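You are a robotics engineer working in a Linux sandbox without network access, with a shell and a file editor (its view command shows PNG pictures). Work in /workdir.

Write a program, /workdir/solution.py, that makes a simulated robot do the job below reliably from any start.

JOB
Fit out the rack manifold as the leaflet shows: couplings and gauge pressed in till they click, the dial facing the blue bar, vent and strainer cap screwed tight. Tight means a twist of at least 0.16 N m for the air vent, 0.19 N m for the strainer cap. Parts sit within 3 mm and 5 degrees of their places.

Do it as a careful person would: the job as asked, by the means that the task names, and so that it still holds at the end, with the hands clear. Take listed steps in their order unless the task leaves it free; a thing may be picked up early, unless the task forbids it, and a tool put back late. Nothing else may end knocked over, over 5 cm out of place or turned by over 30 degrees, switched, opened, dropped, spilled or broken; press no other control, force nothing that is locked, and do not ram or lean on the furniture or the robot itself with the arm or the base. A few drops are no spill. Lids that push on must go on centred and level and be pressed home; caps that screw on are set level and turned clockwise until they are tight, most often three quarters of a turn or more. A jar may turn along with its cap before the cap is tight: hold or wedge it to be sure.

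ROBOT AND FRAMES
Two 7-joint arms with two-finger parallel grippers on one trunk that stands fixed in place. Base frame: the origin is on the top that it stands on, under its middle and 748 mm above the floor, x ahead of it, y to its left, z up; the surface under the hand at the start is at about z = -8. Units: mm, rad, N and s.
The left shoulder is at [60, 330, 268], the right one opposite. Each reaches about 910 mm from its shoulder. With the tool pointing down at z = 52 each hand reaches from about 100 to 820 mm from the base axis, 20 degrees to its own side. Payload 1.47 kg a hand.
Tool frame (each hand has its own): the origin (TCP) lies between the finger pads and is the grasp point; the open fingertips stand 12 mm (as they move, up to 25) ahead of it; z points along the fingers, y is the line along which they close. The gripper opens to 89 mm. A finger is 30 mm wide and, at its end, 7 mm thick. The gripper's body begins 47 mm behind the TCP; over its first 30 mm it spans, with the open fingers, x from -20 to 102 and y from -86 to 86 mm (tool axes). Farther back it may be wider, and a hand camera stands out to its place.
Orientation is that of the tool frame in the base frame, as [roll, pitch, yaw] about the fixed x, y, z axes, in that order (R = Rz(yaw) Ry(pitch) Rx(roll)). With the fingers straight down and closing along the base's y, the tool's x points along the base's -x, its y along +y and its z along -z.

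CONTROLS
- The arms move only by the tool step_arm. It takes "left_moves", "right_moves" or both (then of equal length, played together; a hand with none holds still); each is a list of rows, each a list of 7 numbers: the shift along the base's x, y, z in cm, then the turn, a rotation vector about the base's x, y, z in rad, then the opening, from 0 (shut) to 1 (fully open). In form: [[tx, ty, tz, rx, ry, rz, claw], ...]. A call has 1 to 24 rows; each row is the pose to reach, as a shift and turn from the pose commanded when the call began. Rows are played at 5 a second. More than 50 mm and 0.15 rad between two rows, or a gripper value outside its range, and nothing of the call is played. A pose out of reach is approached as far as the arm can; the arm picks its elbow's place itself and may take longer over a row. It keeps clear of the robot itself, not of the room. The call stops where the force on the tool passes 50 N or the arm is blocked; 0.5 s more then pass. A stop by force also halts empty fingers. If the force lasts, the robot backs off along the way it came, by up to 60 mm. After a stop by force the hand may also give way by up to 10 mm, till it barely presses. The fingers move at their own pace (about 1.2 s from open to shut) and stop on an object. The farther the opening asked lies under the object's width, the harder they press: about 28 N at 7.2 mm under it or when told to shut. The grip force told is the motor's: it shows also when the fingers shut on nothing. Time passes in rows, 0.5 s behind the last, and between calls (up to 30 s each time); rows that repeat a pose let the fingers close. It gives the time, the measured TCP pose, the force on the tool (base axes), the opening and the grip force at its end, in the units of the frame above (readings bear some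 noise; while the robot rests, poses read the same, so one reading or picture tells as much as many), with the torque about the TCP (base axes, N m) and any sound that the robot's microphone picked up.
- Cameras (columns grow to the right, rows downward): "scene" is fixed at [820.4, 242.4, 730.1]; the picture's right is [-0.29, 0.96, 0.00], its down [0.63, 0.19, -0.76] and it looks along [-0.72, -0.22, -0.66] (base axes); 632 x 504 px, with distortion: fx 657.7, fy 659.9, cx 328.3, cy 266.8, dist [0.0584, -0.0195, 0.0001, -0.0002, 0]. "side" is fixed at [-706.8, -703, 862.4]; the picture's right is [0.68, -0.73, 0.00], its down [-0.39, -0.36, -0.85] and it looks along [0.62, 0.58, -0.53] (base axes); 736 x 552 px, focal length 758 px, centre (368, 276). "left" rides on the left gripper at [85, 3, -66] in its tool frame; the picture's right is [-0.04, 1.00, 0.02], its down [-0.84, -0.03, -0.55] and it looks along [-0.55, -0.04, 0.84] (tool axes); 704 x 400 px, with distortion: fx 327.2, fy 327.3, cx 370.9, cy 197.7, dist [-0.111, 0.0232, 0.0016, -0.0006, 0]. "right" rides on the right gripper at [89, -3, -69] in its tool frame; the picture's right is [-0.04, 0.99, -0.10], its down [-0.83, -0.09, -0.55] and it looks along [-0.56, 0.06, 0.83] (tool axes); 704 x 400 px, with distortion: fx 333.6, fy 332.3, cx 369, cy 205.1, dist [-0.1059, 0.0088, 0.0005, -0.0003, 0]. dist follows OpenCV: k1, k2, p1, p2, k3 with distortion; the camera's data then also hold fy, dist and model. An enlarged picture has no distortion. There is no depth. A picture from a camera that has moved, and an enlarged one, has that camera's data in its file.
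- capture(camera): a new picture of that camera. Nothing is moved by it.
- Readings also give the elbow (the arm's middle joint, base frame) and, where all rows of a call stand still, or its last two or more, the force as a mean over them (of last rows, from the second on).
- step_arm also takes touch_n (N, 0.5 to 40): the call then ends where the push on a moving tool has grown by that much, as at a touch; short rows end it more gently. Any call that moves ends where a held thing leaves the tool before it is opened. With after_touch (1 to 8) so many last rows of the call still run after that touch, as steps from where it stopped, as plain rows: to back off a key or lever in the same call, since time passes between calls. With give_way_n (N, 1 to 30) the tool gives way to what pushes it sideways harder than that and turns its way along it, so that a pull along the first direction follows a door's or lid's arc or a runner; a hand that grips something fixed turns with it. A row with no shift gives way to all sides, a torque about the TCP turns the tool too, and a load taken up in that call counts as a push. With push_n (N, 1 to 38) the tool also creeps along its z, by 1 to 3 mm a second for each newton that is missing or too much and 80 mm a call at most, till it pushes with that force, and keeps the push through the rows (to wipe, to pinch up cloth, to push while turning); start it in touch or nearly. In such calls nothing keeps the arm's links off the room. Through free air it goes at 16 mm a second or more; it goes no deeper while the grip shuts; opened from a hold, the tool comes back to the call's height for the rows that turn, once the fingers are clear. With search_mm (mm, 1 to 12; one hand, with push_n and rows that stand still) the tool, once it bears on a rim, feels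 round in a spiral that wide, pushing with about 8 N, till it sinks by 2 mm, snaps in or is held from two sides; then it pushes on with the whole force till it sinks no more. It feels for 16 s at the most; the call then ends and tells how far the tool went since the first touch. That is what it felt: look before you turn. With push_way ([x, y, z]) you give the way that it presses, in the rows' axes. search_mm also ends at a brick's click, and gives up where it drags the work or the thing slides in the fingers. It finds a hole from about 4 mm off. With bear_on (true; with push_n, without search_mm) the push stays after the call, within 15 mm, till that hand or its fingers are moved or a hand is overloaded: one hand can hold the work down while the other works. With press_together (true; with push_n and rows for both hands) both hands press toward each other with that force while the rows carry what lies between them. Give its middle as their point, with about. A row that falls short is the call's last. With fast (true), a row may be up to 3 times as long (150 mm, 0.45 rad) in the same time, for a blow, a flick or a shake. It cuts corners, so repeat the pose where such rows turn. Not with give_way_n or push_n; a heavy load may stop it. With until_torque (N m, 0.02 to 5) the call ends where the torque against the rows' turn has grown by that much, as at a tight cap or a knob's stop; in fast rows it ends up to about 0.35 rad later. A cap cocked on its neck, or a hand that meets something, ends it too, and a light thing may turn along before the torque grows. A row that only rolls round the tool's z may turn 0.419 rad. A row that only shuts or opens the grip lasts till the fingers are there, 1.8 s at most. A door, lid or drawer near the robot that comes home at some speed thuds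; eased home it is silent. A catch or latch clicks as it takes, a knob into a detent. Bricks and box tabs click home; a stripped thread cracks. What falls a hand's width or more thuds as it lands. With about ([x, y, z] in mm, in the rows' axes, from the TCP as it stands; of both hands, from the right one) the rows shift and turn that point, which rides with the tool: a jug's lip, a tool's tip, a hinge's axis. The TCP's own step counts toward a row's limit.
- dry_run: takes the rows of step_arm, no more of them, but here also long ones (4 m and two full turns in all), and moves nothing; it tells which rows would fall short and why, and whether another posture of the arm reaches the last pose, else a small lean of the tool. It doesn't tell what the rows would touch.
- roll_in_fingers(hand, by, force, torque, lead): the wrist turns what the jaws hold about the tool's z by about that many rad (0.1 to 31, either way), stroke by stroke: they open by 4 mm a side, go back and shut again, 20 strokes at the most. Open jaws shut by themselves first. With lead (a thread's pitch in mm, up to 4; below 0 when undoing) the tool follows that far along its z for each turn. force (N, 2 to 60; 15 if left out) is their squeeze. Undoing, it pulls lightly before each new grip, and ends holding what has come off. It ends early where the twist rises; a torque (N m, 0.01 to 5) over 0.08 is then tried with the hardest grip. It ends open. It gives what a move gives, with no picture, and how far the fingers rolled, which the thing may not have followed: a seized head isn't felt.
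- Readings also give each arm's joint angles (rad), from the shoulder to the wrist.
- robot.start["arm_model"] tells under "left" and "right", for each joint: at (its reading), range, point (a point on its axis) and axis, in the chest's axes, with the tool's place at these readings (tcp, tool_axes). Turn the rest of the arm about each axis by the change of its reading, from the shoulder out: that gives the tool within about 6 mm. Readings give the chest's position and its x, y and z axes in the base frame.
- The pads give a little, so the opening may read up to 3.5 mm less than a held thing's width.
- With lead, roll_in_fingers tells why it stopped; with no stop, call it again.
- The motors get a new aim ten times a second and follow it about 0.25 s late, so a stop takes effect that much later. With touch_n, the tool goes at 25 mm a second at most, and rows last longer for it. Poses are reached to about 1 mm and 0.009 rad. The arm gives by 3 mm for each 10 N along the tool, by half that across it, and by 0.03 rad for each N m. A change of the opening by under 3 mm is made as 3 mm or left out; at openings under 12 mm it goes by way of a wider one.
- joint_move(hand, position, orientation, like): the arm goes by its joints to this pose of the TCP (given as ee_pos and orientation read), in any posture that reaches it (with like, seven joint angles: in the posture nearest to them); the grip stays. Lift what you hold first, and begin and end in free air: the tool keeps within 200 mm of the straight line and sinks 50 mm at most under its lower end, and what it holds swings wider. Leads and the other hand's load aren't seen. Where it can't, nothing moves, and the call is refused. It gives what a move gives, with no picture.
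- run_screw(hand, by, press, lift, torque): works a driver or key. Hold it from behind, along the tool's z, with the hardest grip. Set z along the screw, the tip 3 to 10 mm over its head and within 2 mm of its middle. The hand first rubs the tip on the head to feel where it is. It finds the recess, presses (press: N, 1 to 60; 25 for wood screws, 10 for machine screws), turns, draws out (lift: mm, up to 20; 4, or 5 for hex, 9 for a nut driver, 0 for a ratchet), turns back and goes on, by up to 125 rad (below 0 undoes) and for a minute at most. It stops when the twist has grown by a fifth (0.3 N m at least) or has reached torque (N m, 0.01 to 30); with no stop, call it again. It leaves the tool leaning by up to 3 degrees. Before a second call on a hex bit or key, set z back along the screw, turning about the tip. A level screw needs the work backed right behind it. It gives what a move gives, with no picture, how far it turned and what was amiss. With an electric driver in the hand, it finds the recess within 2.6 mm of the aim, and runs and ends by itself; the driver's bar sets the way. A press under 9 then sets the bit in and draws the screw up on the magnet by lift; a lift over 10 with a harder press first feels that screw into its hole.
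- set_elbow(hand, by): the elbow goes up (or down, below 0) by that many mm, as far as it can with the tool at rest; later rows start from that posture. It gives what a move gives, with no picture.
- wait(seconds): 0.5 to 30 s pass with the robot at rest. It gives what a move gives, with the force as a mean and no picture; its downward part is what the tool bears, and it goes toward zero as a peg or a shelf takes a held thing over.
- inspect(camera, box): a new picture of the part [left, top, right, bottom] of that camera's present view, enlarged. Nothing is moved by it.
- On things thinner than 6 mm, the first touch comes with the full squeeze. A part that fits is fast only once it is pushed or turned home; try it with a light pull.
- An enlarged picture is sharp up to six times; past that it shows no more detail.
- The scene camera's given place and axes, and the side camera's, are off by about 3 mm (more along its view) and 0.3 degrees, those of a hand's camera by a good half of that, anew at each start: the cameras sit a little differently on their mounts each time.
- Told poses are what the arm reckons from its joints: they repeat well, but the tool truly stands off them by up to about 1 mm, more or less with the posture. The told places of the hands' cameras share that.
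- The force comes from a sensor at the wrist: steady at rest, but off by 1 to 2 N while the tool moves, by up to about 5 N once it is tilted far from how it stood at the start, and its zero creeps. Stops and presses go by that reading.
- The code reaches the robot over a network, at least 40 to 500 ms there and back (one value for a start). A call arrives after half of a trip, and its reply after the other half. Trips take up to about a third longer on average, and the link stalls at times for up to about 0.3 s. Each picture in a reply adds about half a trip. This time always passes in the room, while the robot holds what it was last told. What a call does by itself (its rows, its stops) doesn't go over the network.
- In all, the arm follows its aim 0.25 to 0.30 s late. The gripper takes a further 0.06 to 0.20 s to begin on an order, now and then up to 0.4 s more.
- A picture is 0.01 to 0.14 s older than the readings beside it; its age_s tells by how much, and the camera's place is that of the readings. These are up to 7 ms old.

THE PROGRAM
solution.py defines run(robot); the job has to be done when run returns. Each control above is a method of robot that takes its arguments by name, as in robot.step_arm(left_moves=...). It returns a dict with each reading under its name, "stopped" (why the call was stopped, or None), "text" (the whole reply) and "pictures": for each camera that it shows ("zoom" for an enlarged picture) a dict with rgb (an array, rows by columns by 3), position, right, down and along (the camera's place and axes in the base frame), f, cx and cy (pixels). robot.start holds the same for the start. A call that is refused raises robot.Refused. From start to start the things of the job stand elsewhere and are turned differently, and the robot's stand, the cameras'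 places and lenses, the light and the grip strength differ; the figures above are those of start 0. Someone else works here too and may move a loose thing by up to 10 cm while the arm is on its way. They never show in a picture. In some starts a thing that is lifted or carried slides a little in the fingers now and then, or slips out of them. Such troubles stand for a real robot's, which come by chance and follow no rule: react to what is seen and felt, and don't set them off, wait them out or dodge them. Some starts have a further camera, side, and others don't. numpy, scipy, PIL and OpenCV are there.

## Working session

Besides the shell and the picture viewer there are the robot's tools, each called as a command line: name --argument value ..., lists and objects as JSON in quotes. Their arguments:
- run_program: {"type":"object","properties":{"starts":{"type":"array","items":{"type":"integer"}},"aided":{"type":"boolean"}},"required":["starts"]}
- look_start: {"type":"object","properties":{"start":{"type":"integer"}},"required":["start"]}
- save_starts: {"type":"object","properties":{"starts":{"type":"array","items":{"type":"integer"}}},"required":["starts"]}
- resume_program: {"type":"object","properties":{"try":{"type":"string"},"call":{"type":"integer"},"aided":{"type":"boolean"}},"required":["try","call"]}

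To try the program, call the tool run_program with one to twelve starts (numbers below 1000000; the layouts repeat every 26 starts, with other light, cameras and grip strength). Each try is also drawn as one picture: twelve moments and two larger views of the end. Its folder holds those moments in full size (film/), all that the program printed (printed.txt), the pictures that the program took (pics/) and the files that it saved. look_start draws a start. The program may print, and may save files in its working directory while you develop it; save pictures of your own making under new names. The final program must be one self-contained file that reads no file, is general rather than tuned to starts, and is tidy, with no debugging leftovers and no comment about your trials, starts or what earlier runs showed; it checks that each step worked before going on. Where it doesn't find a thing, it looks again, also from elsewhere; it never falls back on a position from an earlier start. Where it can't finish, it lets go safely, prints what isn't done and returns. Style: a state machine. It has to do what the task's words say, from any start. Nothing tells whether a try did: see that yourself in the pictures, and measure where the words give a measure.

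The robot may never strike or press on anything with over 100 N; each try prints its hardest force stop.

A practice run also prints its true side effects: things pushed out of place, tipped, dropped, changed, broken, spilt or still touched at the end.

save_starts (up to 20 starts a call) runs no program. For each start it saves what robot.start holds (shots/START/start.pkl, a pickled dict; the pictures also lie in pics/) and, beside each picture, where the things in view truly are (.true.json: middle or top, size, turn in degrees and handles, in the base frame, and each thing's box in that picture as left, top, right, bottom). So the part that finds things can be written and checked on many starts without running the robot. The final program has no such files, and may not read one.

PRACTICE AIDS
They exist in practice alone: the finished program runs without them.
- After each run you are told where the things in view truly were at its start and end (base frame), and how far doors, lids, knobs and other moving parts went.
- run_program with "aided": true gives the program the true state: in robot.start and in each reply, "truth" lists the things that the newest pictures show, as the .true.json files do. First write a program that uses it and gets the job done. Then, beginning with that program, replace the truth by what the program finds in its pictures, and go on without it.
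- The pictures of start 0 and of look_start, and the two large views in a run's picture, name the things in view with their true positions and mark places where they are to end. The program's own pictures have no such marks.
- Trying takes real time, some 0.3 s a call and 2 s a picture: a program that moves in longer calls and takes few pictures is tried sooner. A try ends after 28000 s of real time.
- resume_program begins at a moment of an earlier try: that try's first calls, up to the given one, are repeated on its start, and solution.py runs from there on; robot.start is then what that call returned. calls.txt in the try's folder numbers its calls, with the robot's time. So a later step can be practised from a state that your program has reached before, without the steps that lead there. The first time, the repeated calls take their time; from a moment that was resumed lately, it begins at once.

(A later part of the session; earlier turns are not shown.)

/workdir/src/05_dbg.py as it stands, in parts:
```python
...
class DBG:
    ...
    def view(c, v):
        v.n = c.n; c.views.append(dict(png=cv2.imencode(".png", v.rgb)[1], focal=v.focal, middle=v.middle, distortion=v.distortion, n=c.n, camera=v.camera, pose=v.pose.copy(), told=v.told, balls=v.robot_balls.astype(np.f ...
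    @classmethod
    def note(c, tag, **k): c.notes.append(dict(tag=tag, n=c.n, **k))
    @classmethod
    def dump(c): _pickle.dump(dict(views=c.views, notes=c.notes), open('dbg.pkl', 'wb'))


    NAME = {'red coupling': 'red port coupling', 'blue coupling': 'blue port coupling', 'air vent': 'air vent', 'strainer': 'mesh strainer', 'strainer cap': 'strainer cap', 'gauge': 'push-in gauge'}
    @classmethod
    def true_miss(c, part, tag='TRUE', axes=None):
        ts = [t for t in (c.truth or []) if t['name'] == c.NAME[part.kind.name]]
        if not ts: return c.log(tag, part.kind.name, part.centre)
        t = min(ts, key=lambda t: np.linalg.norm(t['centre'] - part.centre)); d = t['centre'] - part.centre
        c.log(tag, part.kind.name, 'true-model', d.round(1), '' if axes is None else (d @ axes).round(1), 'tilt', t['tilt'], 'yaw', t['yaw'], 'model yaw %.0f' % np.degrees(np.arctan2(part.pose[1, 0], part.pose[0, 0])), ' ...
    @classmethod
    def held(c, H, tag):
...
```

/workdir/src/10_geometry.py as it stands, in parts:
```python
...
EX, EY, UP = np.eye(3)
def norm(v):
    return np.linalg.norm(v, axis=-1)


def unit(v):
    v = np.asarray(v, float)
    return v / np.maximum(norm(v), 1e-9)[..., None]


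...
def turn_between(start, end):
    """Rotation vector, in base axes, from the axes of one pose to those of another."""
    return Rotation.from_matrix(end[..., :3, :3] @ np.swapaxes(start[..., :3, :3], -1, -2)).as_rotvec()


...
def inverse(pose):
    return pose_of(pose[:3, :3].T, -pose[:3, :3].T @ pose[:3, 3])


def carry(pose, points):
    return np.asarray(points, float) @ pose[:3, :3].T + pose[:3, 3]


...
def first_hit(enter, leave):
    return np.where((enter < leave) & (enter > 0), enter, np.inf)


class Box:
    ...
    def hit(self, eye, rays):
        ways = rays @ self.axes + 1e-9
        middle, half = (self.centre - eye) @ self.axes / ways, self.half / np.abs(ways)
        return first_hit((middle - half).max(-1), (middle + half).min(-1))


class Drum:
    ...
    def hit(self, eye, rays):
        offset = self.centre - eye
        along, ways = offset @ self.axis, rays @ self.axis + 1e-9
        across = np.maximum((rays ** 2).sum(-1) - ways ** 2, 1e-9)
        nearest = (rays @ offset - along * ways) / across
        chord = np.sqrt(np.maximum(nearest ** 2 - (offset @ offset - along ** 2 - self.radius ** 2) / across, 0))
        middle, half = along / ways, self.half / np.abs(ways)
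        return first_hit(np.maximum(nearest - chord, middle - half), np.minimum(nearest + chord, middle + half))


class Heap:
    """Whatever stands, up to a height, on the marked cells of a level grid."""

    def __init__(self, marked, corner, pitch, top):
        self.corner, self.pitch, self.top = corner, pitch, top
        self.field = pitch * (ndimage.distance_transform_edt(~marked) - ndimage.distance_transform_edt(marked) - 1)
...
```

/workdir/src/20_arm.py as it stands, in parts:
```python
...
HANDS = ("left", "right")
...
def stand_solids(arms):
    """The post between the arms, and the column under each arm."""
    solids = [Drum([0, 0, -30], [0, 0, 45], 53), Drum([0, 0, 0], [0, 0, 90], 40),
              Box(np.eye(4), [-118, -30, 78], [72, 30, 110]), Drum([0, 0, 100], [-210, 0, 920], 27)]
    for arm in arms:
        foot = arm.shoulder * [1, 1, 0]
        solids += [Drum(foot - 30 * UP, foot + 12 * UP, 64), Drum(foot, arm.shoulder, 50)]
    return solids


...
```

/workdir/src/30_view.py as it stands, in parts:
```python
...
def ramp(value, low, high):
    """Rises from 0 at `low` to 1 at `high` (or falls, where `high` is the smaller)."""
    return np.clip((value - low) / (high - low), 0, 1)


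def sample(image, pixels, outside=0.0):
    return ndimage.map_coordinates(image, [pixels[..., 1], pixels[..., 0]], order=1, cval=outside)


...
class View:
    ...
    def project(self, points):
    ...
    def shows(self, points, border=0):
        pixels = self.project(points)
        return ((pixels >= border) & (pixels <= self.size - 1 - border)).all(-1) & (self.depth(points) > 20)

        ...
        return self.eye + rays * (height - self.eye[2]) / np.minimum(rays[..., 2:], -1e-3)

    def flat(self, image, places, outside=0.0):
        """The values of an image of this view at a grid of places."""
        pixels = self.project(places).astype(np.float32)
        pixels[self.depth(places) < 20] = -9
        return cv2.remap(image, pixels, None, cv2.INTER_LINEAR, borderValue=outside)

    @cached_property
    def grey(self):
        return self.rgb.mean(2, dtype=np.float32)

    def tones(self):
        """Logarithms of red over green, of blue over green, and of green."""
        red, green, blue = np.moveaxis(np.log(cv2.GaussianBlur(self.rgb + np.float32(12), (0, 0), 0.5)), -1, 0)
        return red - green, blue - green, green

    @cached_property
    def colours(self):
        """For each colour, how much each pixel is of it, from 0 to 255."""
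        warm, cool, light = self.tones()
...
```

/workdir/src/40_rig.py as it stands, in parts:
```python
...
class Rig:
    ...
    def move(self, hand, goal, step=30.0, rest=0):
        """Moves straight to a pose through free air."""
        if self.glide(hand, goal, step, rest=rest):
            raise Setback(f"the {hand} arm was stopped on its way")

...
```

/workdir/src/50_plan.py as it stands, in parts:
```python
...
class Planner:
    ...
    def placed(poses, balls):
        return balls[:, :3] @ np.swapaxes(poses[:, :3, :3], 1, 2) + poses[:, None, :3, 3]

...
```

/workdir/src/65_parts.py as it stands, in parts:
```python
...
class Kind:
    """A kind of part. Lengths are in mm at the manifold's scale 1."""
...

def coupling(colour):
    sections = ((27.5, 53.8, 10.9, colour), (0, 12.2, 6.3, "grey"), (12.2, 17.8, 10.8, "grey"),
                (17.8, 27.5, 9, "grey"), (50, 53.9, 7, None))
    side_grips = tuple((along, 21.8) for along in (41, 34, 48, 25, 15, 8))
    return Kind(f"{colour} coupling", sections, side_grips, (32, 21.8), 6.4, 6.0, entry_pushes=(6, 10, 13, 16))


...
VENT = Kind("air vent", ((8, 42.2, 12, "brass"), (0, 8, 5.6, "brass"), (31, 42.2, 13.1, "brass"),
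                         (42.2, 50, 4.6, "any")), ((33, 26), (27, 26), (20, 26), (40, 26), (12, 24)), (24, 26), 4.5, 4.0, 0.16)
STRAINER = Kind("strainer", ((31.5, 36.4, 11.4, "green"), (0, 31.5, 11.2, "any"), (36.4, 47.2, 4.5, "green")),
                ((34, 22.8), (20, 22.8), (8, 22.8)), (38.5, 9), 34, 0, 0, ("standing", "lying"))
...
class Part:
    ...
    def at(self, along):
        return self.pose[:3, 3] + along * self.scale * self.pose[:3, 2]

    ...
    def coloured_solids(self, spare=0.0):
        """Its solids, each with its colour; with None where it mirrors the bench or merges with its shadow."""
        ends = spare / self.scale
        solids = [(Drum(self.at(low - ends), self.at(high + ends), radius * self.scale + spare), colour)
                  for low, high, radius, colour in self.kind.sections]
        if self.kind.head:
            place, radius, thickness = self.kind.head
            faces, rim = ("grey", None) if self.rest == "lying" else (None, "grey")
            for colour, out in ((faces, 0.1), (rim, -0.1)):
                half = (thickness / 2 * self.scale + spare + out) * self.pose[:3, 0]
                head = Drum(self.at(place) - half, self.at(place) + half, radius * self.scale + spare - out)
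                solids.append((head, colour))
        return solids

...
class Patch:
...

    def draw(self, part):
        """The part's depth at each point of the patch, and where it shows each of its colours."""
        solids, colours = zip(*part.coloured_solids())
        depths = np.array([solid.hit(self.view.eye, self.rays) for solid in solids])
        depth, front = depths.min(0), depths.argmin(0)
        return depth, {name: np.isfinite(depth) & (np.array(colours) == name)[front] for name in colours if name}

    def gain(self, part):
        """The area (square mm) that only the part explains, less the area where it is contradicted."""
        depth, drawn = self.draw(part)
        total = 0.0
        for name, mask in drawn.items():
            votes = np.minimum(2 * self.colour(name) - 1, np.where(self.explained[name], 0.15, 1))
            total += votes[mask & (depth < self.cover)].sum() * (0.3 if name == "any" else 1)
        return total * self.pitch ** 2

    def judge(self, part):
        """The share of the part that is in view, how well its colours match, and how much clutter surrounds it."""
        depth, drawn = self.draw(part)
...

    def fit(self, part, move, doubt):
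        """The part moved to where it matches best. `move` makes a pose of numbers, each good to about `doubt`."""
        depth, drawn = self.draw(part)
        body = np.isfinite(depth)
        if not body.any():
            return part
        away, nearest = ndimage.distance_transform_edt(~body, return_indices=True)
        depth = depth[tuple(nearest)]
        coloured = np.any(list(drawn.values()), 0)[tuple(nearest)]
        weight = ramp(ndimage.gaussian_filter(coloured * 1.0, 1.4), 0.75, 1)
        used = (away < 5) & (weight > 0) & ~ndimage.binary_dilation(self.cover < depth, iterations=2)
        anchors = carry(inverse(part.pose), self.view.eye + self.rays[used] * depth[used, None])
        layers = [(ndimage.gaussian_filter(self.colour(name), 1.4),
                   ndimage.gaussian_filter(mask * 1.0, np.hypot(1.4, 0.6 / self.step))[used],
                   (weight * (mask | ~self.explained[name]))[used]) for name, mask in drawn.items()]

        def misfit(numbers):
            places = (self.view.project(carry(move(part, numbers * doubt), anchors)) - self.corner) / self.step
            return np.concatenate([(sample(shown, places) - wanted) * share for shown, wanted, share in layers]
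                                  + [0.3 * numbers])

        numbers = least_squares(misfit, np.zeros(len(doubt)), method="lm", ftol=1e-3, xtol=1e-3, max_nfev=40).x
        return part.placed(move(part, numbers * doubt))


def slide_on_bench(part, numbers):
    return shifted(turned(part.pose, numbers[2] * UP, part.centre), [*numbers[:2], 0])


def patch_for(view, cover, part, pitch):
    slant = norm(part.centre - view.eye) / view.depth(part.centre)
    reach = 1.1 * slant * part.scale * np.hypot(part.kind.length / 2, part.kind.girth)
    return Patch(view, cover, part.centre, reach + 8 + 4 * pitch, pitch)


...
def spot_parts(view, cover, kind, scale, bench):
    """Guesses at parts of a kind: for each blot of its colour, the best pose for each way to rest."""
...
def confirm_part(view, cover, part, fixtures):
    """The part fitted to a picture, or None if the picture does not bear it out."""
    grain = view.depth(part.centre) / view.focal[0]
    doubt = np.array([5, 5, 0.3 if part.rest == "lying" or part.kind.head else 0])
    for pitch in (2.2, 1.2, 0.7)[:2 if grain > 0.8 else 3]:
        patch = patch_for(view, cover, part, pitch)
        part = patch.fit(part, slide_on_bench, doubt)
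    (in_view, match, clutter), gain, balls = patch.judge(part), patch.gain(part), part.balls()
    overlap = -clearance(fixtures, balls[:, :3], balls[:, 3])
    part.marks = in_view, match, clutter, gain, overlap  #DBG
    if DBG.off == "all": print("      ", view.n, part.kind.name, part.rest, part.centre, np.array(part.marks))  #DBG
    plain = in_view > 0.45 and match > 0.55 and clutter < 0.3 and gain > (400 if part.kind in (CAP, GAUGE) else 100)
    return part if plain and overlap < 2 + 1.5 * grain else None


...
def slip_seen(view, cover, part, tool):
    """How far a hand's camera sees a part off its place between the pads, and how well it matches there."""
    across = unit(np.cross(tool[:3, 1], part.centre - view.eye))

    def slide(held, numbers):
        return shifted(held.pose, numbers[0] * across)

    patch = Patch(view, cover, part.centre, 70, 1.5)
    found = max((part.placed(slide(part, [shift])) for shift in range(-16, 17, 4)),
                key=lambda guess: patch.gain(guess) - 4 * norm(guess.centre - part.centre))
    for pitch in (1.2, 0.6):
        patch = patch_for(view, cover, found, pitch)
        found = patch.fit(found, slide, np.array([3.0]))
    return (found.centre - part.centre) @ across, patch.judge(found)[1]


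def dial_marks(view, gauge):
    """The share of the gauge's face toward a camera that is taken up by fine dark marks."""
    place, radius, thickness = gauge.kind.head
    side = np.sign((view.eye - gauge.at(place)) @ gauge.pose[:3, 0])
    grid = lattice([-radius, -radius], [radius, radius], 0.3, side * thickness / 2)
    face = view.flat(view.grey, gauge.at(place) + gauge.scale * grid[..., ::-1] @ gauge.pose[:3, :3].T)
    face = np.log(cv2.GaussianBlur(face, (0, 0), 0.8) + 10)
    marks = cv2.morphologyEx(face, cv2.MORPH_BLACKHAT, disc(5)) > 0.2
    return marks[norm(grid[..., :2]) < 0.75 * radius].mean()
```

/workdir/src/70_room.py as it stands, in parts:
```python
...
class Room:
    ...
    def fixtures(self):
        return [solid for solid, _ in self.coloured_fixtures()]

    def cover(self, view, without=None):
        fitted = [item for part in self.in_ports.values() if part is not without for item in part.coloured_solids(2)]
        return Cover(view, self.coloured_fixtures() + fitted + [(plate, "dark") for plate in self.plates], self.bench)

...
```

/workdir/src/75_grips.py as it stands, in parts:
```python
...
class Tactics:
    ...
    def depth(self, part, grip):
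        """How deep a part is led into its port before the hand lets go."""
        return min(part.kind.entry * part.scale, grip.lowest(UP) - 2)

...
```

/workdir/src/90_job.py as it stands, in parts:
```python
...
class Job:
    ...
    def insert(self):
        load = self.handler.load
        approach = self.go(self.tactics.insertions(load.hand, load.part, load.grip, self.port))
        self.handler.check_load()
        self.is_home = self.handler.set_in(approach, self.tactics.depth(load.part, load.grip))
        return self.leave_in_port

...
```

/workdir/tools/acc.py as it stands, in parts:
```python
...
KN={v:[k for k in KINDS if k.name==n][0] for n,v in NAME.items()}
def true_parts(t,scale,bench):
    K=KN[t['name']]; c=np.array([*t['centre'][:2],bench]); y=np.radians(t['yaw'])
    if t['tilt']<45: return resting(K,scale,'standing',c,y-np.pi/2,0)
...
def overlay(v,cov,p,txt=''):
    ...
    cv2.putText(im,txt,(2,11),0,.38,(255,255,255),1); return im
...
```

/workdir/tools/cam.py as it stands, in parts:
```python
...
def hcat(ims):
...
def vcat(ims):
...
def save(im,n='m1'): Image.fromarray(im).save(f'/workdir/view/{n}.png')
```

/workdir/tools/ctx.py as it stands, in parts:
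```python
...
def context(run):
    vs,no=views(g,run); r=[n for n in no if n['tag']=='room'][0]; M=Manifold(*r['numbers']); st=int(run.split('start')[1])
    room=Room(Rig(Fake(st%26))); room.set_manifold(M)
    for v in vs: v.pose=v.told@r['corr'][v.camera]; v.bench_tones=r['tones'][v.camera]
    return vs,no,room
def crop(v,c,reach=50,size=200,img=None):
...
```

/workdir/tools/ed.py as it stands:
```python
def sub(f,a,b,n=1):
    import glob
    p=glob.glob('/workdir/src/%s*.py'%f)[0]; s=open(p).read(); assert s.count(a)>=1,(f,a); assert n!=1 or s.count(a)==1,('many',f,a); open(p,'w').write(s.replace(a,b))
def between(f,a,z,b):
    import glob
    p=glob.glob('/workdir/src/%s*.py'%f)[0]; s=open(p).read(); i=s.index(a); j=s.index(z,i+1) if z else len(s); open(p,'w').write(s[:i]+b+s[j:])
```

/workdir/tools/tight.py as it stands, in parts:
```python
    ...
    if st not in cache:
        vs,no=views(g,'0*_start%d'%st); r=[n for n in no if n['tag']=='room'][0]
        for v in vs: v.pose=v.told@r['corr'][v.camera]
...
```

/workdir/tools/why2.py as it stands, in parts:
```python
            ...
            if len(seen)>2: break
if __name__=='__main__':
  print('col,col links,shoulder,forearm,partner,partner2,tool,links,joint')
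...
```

View /workdir/view/m1.png

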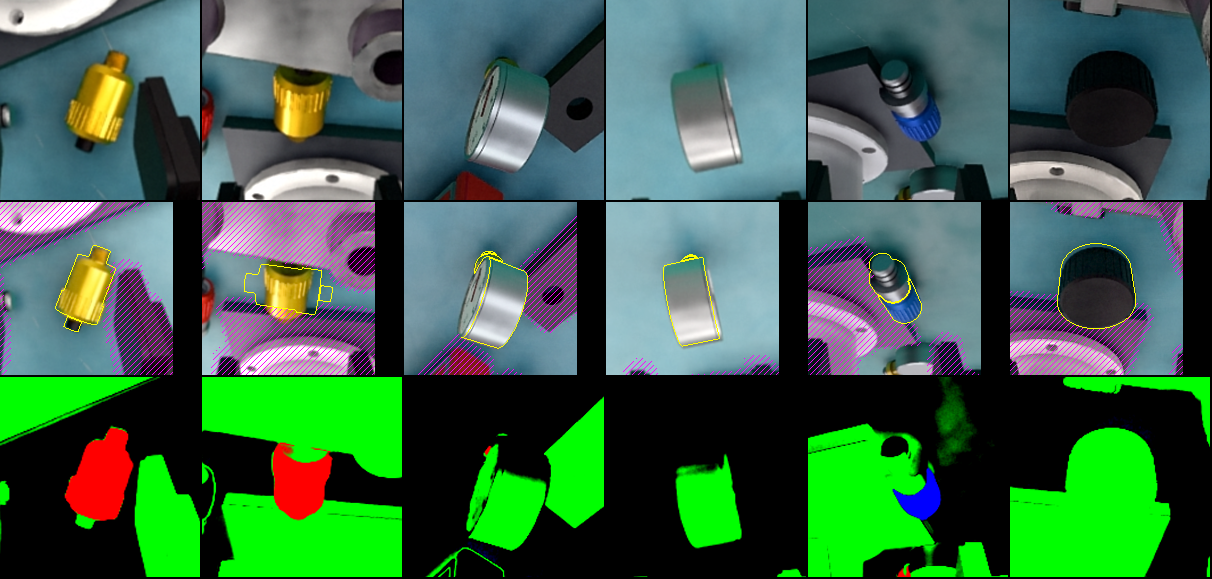

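```bash
cd /workdir/tools && cat > /tmp/v.py <<'E'
import sys; sys.path.insert(0,'/workdir/tools')
from ctx import *
vs,no,room=context('034_start160'); v=[v for v in vs if v.n==185][0]; t=[t for t in v.truth if t['name']=='air vent'][0]; print(t)
print([t for t in [v for v in vs if v.n==196][0].truth if t['name']=='air vent'])
p=true_parts(t,room.manifold.scale,room.bench); cov=room.cover(v)
for ck in [n for n in no if n['tag']=='check' and n['n']<186][::2]:
    q=[Part(KINDS[k],p.scale,P) for k,P in ck['loose'] if KINDS[k] is VENT][0]; print(ck['n'],q.centre-p.centre,np.degrees(turn_between(p.pose,q.pose)[2]))
for q in (q,p):
    f=confirm_part(v,cov,q,room.fixtures()); print(f.centre-p.centre,np.degrees(turn_between(p.pose,f.pose)[2]),np.array(f.marks))
for q in spot_parts(v,cov,VENT,p.scale,room.bench):
    f=confirm_part(v,cov,q,room.fixtures()); print('spot',q.rest,f and (f.centre-p.centre,np.degrees(turn_between(p.pose,f.pose)[2]),np.array(f.marks)))
E
python3 /tmp/v.py
```

```text
{'name': 'air vent', 'centre': [63.0, -226.0, 4.0], 'size': [27.0, 27.0, 52.0], 'yaw': -133.0, 'tilt': 90, 'foot_top_z': [-10.0, 17.0]}
[{'name': 'air vent', 'centre': [228.0, -347.0, 142.0], 'size': [27.0, 27.0, 52.0], 'yaw': 25.0, 'tilt': 14, 'foot_top_z': [113.0, 171.0]}]
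46 [-0.76  0.07  0.  ] -1.090665070843094
108 [ 3.53 -0.67  0.  ] 24.706752897168194
182 [ 3.53 -0.67  0.  ] 24.706752897168194Traceback (most recent call last):
  File "/tmp/v.py", line 9, in <module>
    f=confirm_part(v,cov,q,room.fixtures()); print(f.centre-p.centre,np.degrees(turn_between(p.pose,f.pose)[2]),np.array(f.marks))
                                                   ^^^^^^^^
AttributeError: 'NoneType' object has no attribute 'centre'
```

```bash
cd /workdir/tools && sed -i "s/^for q in (q,p):/DBG.off='all'\nfor q in (q,p):/; s/; print(f.centre-p.centre,np.degrees(turn_between(p.pose,f.pose)\[2\]),np.array(f.marks))//" /tmp/v.py && python3 /tmp/v.py | tail -n +6
```

```text
       185 air vent lying [  76.77 -215.76    3.43] [   0.95    0.42    0.19 -179.69  -35.93]
       185 air vent lying [  73.22 -221.5     3.43] [  0.95   0.56   0.19 121.62 -26.65]
       185 air vent lying [  75.45 -221.34    3.43] [  0.96   0.5    0.18   4.94 -28.81]
spot lying None
       185 air vent standing [  86.24 -225.31   15.85] [   1.      0.17    0.32 -482.41  -31.16]
spot standing None
```

```bash
cd /workdir/tools && rm -f ../view/* && cat > /tmp/v.py <<'E'
import sys; sys.path.insert(0,'/workdir/tools')
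from ctx import *
rows=[]
for run,name,cond,k in (('030_start5','mesh strainer',lambda t:t['tilt']>80 and t['centre'][2]<20,3),('034_start160','mesh strainer',lambda t:t['centre'][2]<30,1),('034_start165','mesh strainer',lambda t:t['centre'][2]>100,1),('034_start165','mesh strainer',lambda t:60<t['centre'][2]<80,1)):
    vs,no,room=context(run); c=[]
    for v in vs:
        for t in v.truth:
            if t['name']==name and cond(t) and v.shows(np.array(t['centre']),40): c.append((v.depth(np.array(t['centre'])),v,t))
    c.sort(key=lambda x:x[0])
    for _,v,t in c[::3][:k]:
        p=np.array(t['centre']); print(run,v.n,t)
        rows.append(vcat([crop(v,p,36),crop(v,p,36,img=np.dstack([v.colours['dark'],v.colours['green'],v.colours['any']]))]))
save(hcat(rows))
E
python3 /tmp/v.py
```

```text
030_start5 392 {'name': 'mesh strainer', 'centre': [454.0, -398.0, 3.0], 'size': [24.0, 24.0, 50.0], 'yaw': -99.0, 'tilt': 90, 'foot_top_z': [-11.0, 16.0]}
030_start5 597 {'name': 'mesh strainer', 'centre': [125.0, -99.0, 2.0], 'size': [24.0, 24.0, 50.0], 'yaw': -92.0, 'tilt': 90, 'foot_top_z': [-13.0, 17.0]}
030_start5 413 {'name': 'mesh strainer', 'centre': [481.0, -1.0, 2.0], 'size': [24.0, 24.0, 50.0], 'yaw': -43.0, 'tilt': 90, 'foot_top_z': [-13.0, 17.0]}
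034_start160 88 {'name': 'mesh strainer', 'centre': [191.0, -48.0, 15.0], 'size': [24.0, 24.0, 49.0], 'yaw': -98.0, 'tilt': 0, 'foot_top_z': [-10.0, 39.0]}
034_start165 101 {'name': 'mesh strainer', 'centre': [243.0, -328.0, 141.0], 'size': [24.0, 24.0, 49.0], 'yaw': -51.0, 'tilt': 1, 'foot_top_z': [116.0, 166.0]}
034_start165 128 {'name': 'mesh strainer', 'centre': [244.0, -326.0, 71.0], 'size': [24.0, 24.0, 49.0], 'yaw': -50.0, 'tilt': 0, 'foot_top_z': [47.0, 96.0]}
```

View /workdir/view/m1.png

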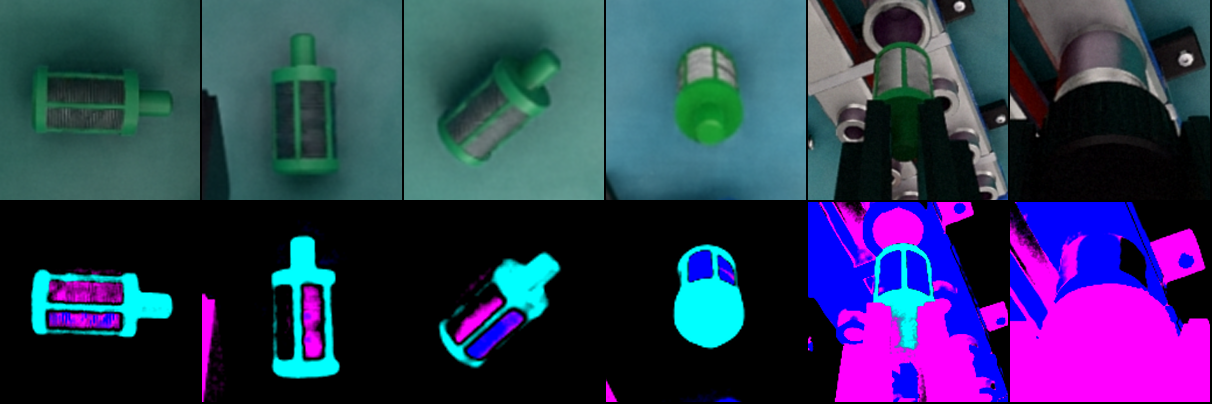

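```bash
cd /workdir && cat > /tmp/e.py <<'E'
import sys; sys.path.insert(0,'/workdir/tools')
from ed import *
sub('10','''        return first_hit(np.maximum(nearest - chord, middle - half), np.minimum(nearest + chord, middle + half))
''','''        return first_hit(np.maximum(nearest - chord, middle - half), np.minimum(nearest + chord, middle + half))

    def mirror(self, points, rays):
        """The directions in which rays leave the points of the surface that they hit."""
        along = ((points - self.centre) @ self.axis)[..., None]
        normals = np.where(np.abs(along) > self.half - 0.01, self.axis, unit(points - self.centre - along * self.axis))
        return unit(rays - 2 * (rays * normals).sum(-1, keepdims=True) * normals)
''')
between('65','STRAINER = Kind','CAP =','''STRAINER = Kind("strainer", ((31.3, 36.2, 11.5, "green"), (0, 4.6, 11.5, "green"), (4.6, 31.3, 10.6, None),
                             (36.2, 47.2, 4.5, "green")),
                ((27, 22.8), (20, 22.8), (34, 22.8), (8, 22.8)), (38.5, 9), 34, 0, 0, ("standing", "lying"))
''')
between('65','        """Its solids, each with','        ends =','''        """Its solids, each with its colour, or with None where that varies."""
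''')
between('65','            faces, rim =','        return solids\n','''            half = (thickness / 2 * self.scale + spare) * self.pose[:3, 0]
            solids.append((Drum(self.at(place) - half, self.at(place) + half, radius * self.scale + spare), "grey"))
''')
between('65','    def draw(','    def gain','''    def draw(self, part):
        """The part's depth at each point of the patch, and where it shows each of its colours.

        Bare steel counts as grey only where it does not mirror the bench.
        """
        solids, colours = zip(*part.coloured_solids())
        depths = np.array([solid.hit(self.view.eye, self.rays) for solid in solids])
        depth = depths.min(0)
        drawn = {}
        for solid, colour, mask in zip(solids, colours, np.isfinite(depths) & (depths == depth)):
            if colour == "grey":
                rays = self.rays[mask]
                mask[mask] = solid.mirror(self.view.eye + rays * depth[mask, None], rays)[:, 2] > MIRROR
            if colour:
                drawn[colour] = mask | drawn.get(colour, False)
        return depth, drawn

''')
between('65','    def fit(self','def slide_on_bench','''    def misfit(self, part):
        """A function that tells, for poses near the part's, how the picture differs from the part's drawing."""
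        depth, drawn = self.draw(part)
        body = np.isfinite(depth)
        if not body.any():
            return lambda pose: []
        away, nearest = ndimage.distance_transform_edt(~body, return_indices=True)
        depth = depth[tuple(nearest)]
        coloured = np.any(list(drawn.values()), 0)[tuple(nearest)]
        weight = ramp(ndimage.gaussian_filter(coloured * 1.0, 1.4), 0.75, 1)
        used = (away < 5) & (weight > 0) & ~ndimage.binary_dilation(self.cover < depth, iterations=2)
        anchors = carry(inverse(part.pose), self.view.eye + self.rays[used] * depth[used, None])
        layers = []
        for name, mask in drawn.items():
            mask, zone = (body, mask[tuple(nearest)]) if name == "any" else (mask, True)
            layers.append((ndimage.gaussian_filter(self.colour(name), 1.4),
                           ndimage.gaussian_filter(mask * 1.0, np.hypot(1.4, 0.6 / self.step))[used],
                           (weight * zone * (mask | ~self.explained[name]))[used]))

        def differences(pose):
            places = (self.view.project(carry(pose, anchors)) - self.corner) / self.step
            return np.concatenate([(sample(shown, places) - wanted) * share for shown, wanted, share in layers])

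        return differences


def fit_part(part, sights, move, doubt, pitches=(2.2, 1.2, 0.7)):
    """The part moved to where pictures show it. `move` makes a pose of numbers, each good to about `doubt`."""
    numbers, found = np.zeros(len(doubt)), part
    for pitch in pitches:
        misfits = [patch_for(view, cover, found, pitch).misfit(found) for view, cover in sights]

        def differences(numbers, misfits=misfits):
            pose = move(part, numbers * doubt)
            return np.concatenate([misfit(pose) for misfit in misfits] + [0.3 * numbers])

        numbers = least_squares(differences, numbers, diff_step=None, ftol=1e-3, xtol=1e-3, max_nfev=12).x
        found = part.placed(move(part, numbers * doubt))
    return found


''')
between('65','    for pitch in (2.2, 1.2, 0.7)[','    (in_view','''    pitches = (2.2, 1.2, 0.7)[:2 if grain > 0.8 else 3]
    part = fit_part(part, [(view, cover)], slide_on_bench, doubt, pitches)
    patch = patch_for(view, cover, part, pitches[-1])
''')
between('65','    for pitch in (1.2, 0.6):','def dial_marks','''    found = fit_part(found, [(view, cover)], slide, np.array([3.0]), (1.2, 0.6))
    return (found.centre - part.centre) @ across, patch_for(view, cover, found, 0.6).judge(found)[1]


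''')
sub('65',', diff_step=None','')
sub('65','def coupling(colour)','MIRROR = 0.0\n\n\ndef coupling(colour)')
E
cp -r src bak/src_034; python3 /tmp/e.py; cat > tools/acc2.py <<'E'
"""accuracy of confirm_part on near views of unrolled parts; cached"""
from ctx import *
import os
RUNS=['0*_start%d'%s for s in range(130,156)]+['029_start2','030_start5','030_start14','033_start1','033_start17','033_start24','034_start160','034_start165']
def cases(runs=RUNS,per=3):
    for run in runs:
        vs,no,room=context(run); first={}; got={}
        for v in vs:
            if v.camera not in HANDS: continue
            for t in v.truth:
                if t['name'] not in KN or t['foot_top_z'][0]>room.bench+3 or 5<t['tilt']<85: continue
                p=true_parts(t,room.manifold.scale,room.bench)
                if norm(v.eye-p.centre)>330 or not v.shows(p.centre,45) or unit(v.eye-p.centre)[2]<.65: continue
                if t['tilt']>45 and np.ptp(t['foot_top_z'])>2*p.kind.girth*p.scale+2.5: continue
                got.setdefault((t['name'],p.rest),[]).append((norm(v.eye-p.centre),v,p))
        for k,l in got.items():
            n=0
            for _,v,p in sorted(l,key=lambda x:x[0]):
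                cov=room.cover(v)
                if patch_for(v,cov,p,1.5).judge(p)[0]<.85: continue
                yield run,room,v,cov,p; n+=1
                if n>=(8 if k==('push-in gauge','standing') else per): break
if __name__=='__main__':
    E={}; bad=[]; rng=np.random.default_rng(0)
    for a in sys.argv[1:]:
        if '=' in a: exec(a,g)
    ks=[a for a in sys.argv[1:] if '=' not in a]
    for run,room,v,cov,p in cases(per=2):
        if ks and not any(k in p.kind.name for k in ks): continue
        q=confirm_part(v,cov,p.placed(slide_on_bench(p,rng.choice([-1,1],3)*np.array([2.5,2.5,.17*(p.rest=='lying' or bool(p.kind.head))]))),room.fixtures()); tag='%s/%d '%(run.split('start')[1],v.n)
        if not q: bad.append((9,overlay(v,cov,p,tag+'none %s'%np.round(patch_for(v,cov,p,1.2).judge(p)[1:],2)))); E.setdefault((p.kind.name,p.rest),[]).append([np.nan]*3); continue
        d=q.centre-p.centre; ax=p.pose[:3,2] if p.rest=='lying' else unit((v.eye-p.centre)*[1,1,0]); yaw=np.degrees(turn_between(p.pose,q.pose)[2])
        E.setdefault((p.kind.name,p.rest),[]).append([d@ax,d@np.cross(UP,ax),yaw]); bad.append((max(norm(d[:2]),abs(yaw)/2),overlay(v,cov,q,tag+'%.1f %.0f'%(norm(d),yaw))))
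    for k,e in E.items(): e=np.array(e); print(k,len(e),'none',np.isnan(e[:,0]).sum(),'med',np.nanmedian(e,0),'p68',np.nanpercentile(np.abs(e),68,0),'max',np.nanmax(np.abs(e),0))
    bad.sort(key=lambda b:-b[0]); ims=[b[1] for b in bad[:21]]; save(vcat([hcat(ims[i:i+7]) for i in range(0,len(ims),7)]))
E
cd tools; rm -f ../view/*; time python3 acc2.py
```

```text
('strainer', 'standing') 37 none 3 med [ 0.45 -0.13  0.  ] p68 [1.03 0.42 0.  ] max [1.98 1.44 0.  ]
('blue coupling', 'lying') 60 none 1 med [ 0.36 -0.19  0.06] p68 [0.8  0.8  0.78] max [2.66 2.36 2.12]
('gauge', 'lying') 24 none 0 med [ 0.09 -0.14 -0.1 ] p68 [0.82 0.63 1.06] max [1.52 1.24 2.73]
('red coupling', 'lying') 47 none 1 med [-0.09  0.07 -0.44] p68 [0.65 0.6  1.18] max [1.73 2.03 4.44]
('strainer cap', 'standing') 27 none 1 med [ 0.45 -0.05  0.  ] p68 [1.03 0.68 0.  ] max [4.14 1.57 0.  ]
('air vent', 'lying') 28 none 0 med [ 0.11 -0.23  0.46] p68 [1.4  0.83 1.5 ] max [3.27 1.91 3.87]
('gauge', 'standing') 14 none 2 med [-1.42 -0.08  0.2 ] p68 [1.88 1.18 3.45] max [4.18 1.7  4.89]
('blue coupling', 'standing') 3 none 0 med [1.25 0.28 0.  ] p68 [1.34 0.85 0.  ] max [1.5 0.9 0. ]
real	0m53.565s
user	0m53.257s
sys	0m0.691s
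```

View /workdir/view/m1.png

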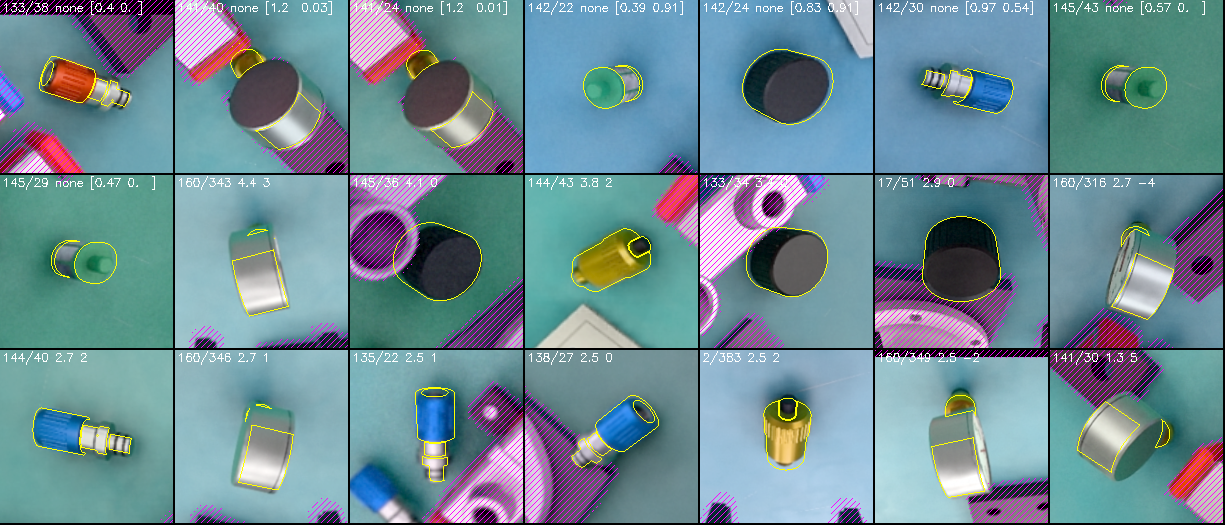

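```bash
cd /workdir && cat > /tmp/e.py <<'E'
import sys; sys.path.insert(0,'/workdir/tools')
from ed import *
between('65','def fit_part','def slide_on_bench','''class Outline:
    """The outline of a part as it is drawn in a patch, and the edges that the picture shows across it."""
    STEPS = np.linspace(-4.5, 4.5, 37)  # mm

    def __init__(self, patch, part):
        self.view, self.grain = patch.view, patch.pitch / patch.step
        depth = patch.draw(part)[0]
        body = np.isfinite(depth)
        rim = body & ~ndimage.binary_erosion(body) & (depth < ndimage.minimum_filter(patch.cover, 5))
        soft = ndimage.gaussian_filter(body * 1.0, 1.5)
        self.out = -unit(np.stack(np.gradient(soft)[::-1], -1)[rim])
        self.pixels = patch.pixels[rim] + 0.45 * patch.step * self.out
        self.anchors = carry(inverse(part.pose), self.view.eye + patch.rays[rim] * depth[rim, None])
        self.drawn_at = patch.pixels[rim]
        across = self.pixels[:, None] + self.out[:, None] * self.STEPS[:, None] / self.grain
        reach = max(0.6, 0.3 / self.grain) * self.out[:, None]
        inner, outer = (np.stack([sample(layer, across + side * reach) for layer in self.view.layers], -1)
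                        for side in (-1, 1))
        self.edges = norm(outer - inner) / (norm(outer + inner) / 2 + 150)

    def moved(self, pose):
        """How far outward each point of the outline goes as the part takes a pose."""
        return ((self.view.project(carry(pose, self.anchors)) - self.drawn_at) * self.out).sum(-1) * self.grain

    def near_edges(self, pose, reach):
        return self.edges * np.exp(-0.5 * ((self.STEPS - self.moved(pose)[:, None]) / reach) ** 2)

    def misfit(self, pose, reach):
        """A function that tells, for poses near the given one, how far the outline is from the edges within reach."""
        near = self.near_edges(pose, reach)
        places, trust = near ** 4 @ self.STEPS / ((near ** 4).sum(1) + 1e-12), ramp(near.max(1), 0.01, 0.06)
        return lambda pose: trust * reach * np.arctan((self.moved(pose) - places) / reach)


def fit_part(part, sights, move, doubt, pitches=(2.2, 1.2)):
    """The part moved to where pictures show first its colours, then its outline.

    `move` makes a pose of numbers, each good to about `doubt`.
    """
    def settle(start, misfits):
        def differences(numbers):
            pose = move(part, numbers * doubt)
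            return np.concatenate([misfit(pose) for misfit in misfits] + [0.3 * numbers])

        numbers = least_squares(differences, start, ftol=1e-3, xtol=1e-3, max_nfev=10).x
        return numbers, part.placed(move(part, numbers * doubt))

    numbers, found = np.zeros(len(doubt)), part
    for pitch in pitches:
        numbers, found = settle(numbers, [patch_for(view, cover, found, pitch).misfit(found) for view, cover in sights])
    outlines = [Outline(patch_for(view, cover, found, 0.6), found) for view, cover in sights]
    for reach in REACHES:
        numbers, found = settle(numbers, [outline.misfit(found.pose, reach) for outline in outlines])
    return found


''')
between('65','    pitches = (2.2, 1.2, 0.7)[','    (in_view','''    part = fit_part(part, [(view, cover)], slide_on_bench, doubt)
    patch = patch_for(view, cover, part, 1.0)
''')
sub('65','MIRROR = 0.0\n','MIRROR = 0.0\nREACHES = (2.5, 2, 1.5, 1, 0.7)\nMETALS = ("grey",)\n')
sub('65','if colour == "grey":','if colour in METALS:')
sub('30','''    def tones(self):''','''    @cached_property
    def layers(self):
        return cv2.split(cv2.GaussianBlur(np.float32(self.rgb), (0, 0), 0.6))

    def tones(self):''')
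E
python3 /tmp/e.py; cd tools; sed -i "s/; v.bench_tones=r\['tones'\]\[v.camera\]$/; v.bench_tones=r['tones'][v.camera]\n    retone([v for v in vs if v.n<=r['n']],M); tn={v.camera:v.bench_tones for v in vs if v.n<=r['n']}\n    for v in vs: v.bench_tones=tn[v.camera]/" ctx.py; export OMP_NUM_THREADS=1 OPENBLAS_NUM_THREADS=1; (python3 acc2.py 'METALS=("grey","brass")' vent gauge > /tmp/a2.txt &); sleep 1; python3 acc2.py; cat /tmp/a2.txt
```

```text
('strainer', 'standing') 37 none 2 med [ 0.03 -0.17  0.  ] p68 [1.09 0.43 0.  ] max [4.18 1.57 0.  ]
('blue coupling', 'lying') 60 none 0 med [ 0.04 -0.18 -0.02] p68 [0.94 0.9  0.9 ] max [2.79 3.31 5.02]
('gauge', 'lying') 24 none 0 med [ 0.05  0.01 -0.2 ] p68 [0.71 0.66 0.51] max [2.05 1.36 2.34]
('red coupling', 'lying') 47 none 1 med [-0.36 -0.08 -0.06] p68 [0.93 0.7  1.41] max [3.43 2.11 4.88]
('strainer cap', 'standing') 27 none 0 med [0.59 0.01 0.  ] p68 [1.89 0.72 0.  ] max [3.62 1.56 0.  ]
('air vent', 'lying') 28 none 0 med [-0.29 -0.03  0.05] p68 [0.92 0.64 0.76] max [2.89 1.51 3.28]
('gauge', 'standing') 14 none 2 med [-0.86 -0.22  0.76] p68 [1.2  0.77 2.89] max [1.73 0.83 5.83]
('blue coupling', 'standing') 3 none 0 med [4.16 0.26 0.  ] p68 [4.26 0.62 0.  ] max [4.43 0.64 0.  ]
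('gauge', 'lying') 24 none 0 med [0.04 0.03 0.  ] p68 [0.69 0.6  0.52] max [1.92 1.44 1.51]
('air vent', 'lying') 28 none 0 med [-0.37  0.05 -0.21] p68 [0.91 0.64 0.66] max [2.91 1.52 6.06]
('gauge', 'standing') 14 none 2 med [-0.66 -0.34  0.68] p68 [1.04 0.7  3.07] max [1.99 0.83 5.95]
```

View /workdir/view/m1.png

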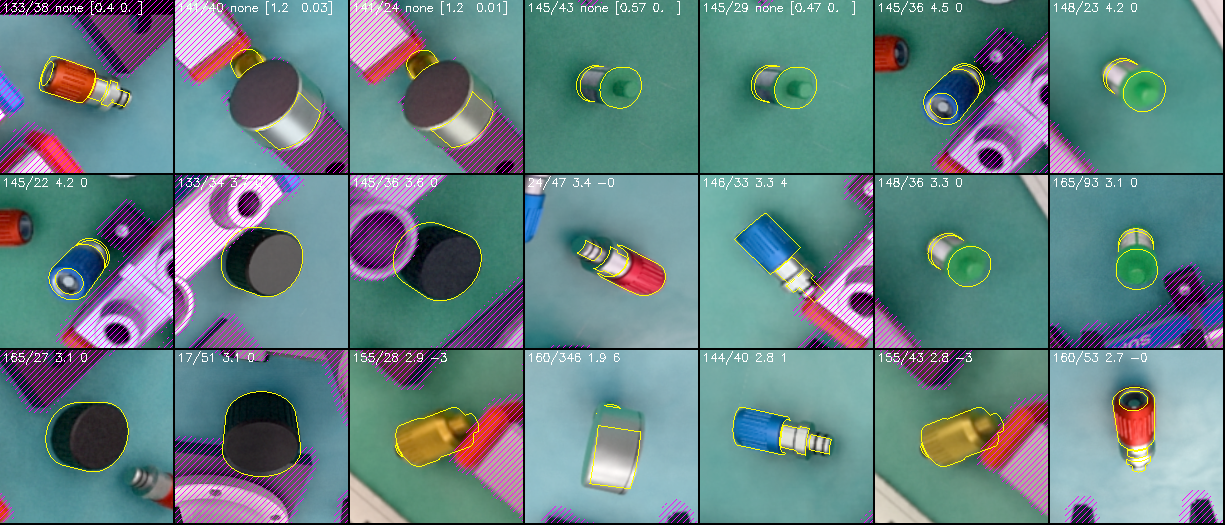

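```bash
cd /workdir && cat > /tmp/e.py <<'E'
import sys; sys.path.insert(0,'/workdir/tools')
from ed import *
between('65','    outlines = [Outline','    return found\n','''    patches = [patch_for(view, cover, found, 0.7) for view, cover in sights]
    colours, outlines = [patch.misfit(found) for patch in patches], [Outline(patch, found) for patch in patches]
    for reach in REACHES:
        numbers, found = settle(numbers, colours + [outline.misfit(found.pose, reach) for outline in outlines])
''')
sub('65','REACHES = (2.5, 2, 1.5, 1, 0.7)','REACHES = (1.6, 1.2, 0.8)\nEW = 1.0')
sub('65','lambda pose: trust * reach','lambda pose: EW * trust * reach')
sub('65','METALS = ("grey",)','METALS = ("grey", "brass")')
E
python3 /tmp/e.py; cd tools; export OMP_NUM_THREADS=1 OPENBLAS_NUM_THREADS=1; (python3 acc2.py 'EW=0.5' > /tmp/a2.txt &); sleep 3; python3 acc2.py; cat /tmp/a2.txt;  (python3 acc2.py 'EW=0.7' 'REACHES=(1.,1.,.7)' > /tmp/a2.txt &); sleep 3; python3 acc2.py 'EW=0'; cat /tmp/a2.txt
```

```text
('strainer', 'standing') 37 none 2 med [ 0.49 -0.12  0.  ] p68 [0.91 0.42 0.  ] max [1.45 1.4  0.  ]
('blue coupling', 'lying') 60 none 0 med [ 0.26 -0.19 -0.08] p68 [0.98 0.86 0.72] max [2.76 2.85 3.22]
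('gauge', 'lying') 24 none 0 med [ 0.15  0.08 -0.21] p68 [0.73 0.55 0.71] max [1.66 1.52 3.1 ]
('red coupling', 'lying') 47 none 1 med [-0.27 -0.02 -0.02] p68 [0.77 0.6  1.16] max [1.76 2.1  4.62]
('strainer cap', 'standing') 27 none 0 med [ 0.28 -0.02  0.  ] p68 [1.31 0.82 0.  ] max [3.79 1.53 0.  ]
('air vent', 'lying') 28 none 0 med [-0.14  0.05 -0.14] p68 [0.64 0.63 0.93] max [1.98 1.34 5.61]
('gauge', 'standing') 14 none 2 med [-1.16 -0.23  0.49] p68 [1.47 0.9  3.17] max [1.93 1.37 4.77]
('blue coupling', 'standing') 3 none 0 med [1.64 0.36 0.  ] p68 [1.72 0.84 0.  ] max [1.86 0.86 0.  ]
('strainer', 'standing') 37 none 2 med [ 0.42 -0.1   0.  ] p68 [0.94 0.42 0.  ] max [1.75 1.43 0.  ]
('blue coupling', 'lying') 60 none 0 med [ 0.31 -0.21 -0.11] p68 [0.86 0.8  0.72] max [2.71 2.53 2.76]
('gauge', 'lying') 24 none 0 med [ 0.19  0.08 -0.22] p68 [0.81 0.52 0.79] max [1.7  1.54 3.56]
('red coupling', 'lying') 47 none 1 med [-0.1  -0.05 -0.2 ] p68 [0.63 0.62 0.95] max [1.69 2.07 3.79]
('strainer cap', 'standing') 27 none 0 med [ 0.58 -0.04  0.  ] p68 [1.11 0.71 0.  ] max [4.04 1.56 0.  ]
('air vent', 'lying') 28 none 0 med [-0.05  0.02  0.04] p68 [0.61 0.61 0.94] max [1.77 1.35 5.12]
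('gauge', 'standing') 14 none 2 med [-1.3  -0.36  0.41] p68 [1.71 0.99 3.28] max [2.22 1.32 5.06]
('blue coupling', 'standing') 3 none 0 med [1.37 0.34 0.  ] p68 [1.47 0.85 0.  ] max [1.64 0.89 0.  ]
('strainer', 'standing') 37 none 2 med [ 0.43 -0.1   0.  ] p68 [0.96 0.41 0.  ] max [1.84 1.44 0.  ]
('blue coupling', 'lying') 60 none 0 med [ 0.39 -0.21  0.03] p68 [0.81 0.76 0.62] max [2.67 2.03 1.23]
('gauge', 'lying') 24 none 0 med [0.15 0.05 0.26] p68 [0.82 0.43 1.15] max [1.73 1.77 4.34]
('red coupling', 'lying') 47 none 1 med [-0.13  0.08 -0.43] p68 [0.64 0.44 1.37] max [1.66 1.71 2.5 ]
('strainer cap', 'standing') 27 none 0 med [ 0.51 -0.11  0.  ] p68 [1.02 0.68 0.  ] max [4.13 1.57 0.  ]
('air vent', 'lying') 28 none 0 med [ 0.04 -0.12  0.05] p68 [0.7  0.68 1.81] max [1.63 1.99 4.15]
('gauge', 'standing') 14 none 2 med [-1.8  -0.63  0.27] p68 [2.36 1.29 3.36] max [4.18 1.45 6.5 ]
('blue coupling', 'standing') 3 none 0 med [1.25 0.32 0.  ] p68 [1.36 0.84 0.  ] max [1.56 0.88 0.  ]
('strainer', 'standing') 37 none 2 med [ 0.45 -0.09  0.  ] p68 [0.93 0.42 0.  ] max [1.74 1.41 0.  ]
('blue coupling', 'lying') 60 none 0 med [ 0.31 -0.2  -0.16] p68 [0.91 0.82 0.64] max [2.73 2.63 2.93]
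('gauge', 'lying') 24 none 0 med [ 0.18  0.1  -0.14] p68 [0.78 0.55 0.79] max [1.69 1.55 3.56]
('red coupling', 'lying') 47 none 1 med [-0.13 -0.03 -0.14] p68 [0.79 0.59 1.  ] max [1.72 2.08 4.15]
('strainer cap', 'standing') 27 none 0 med [ 0.76 -0.05  0.  ] p68 [1.19 0.75 0.  ] max [3.99 1.54 0.  ]
('air vent', 'lying') 28 none 0 med [-0.13  0.02 -0.04] p68 [0.56 0.61 1.15] max [1.79 1.53 5.05]
('gauge', 'standing') 14 none 2 med [-1.32 -0.35  0.18] p68 [1.65 1.   3.35] max [2.37 1.3  4.85]
('blue coupling', 'standing') 3 none 0 med [1.44 0.35 0.  ] p68 [1.54 0.85 0.  ] max [1.71 0.91 0.  ]
```

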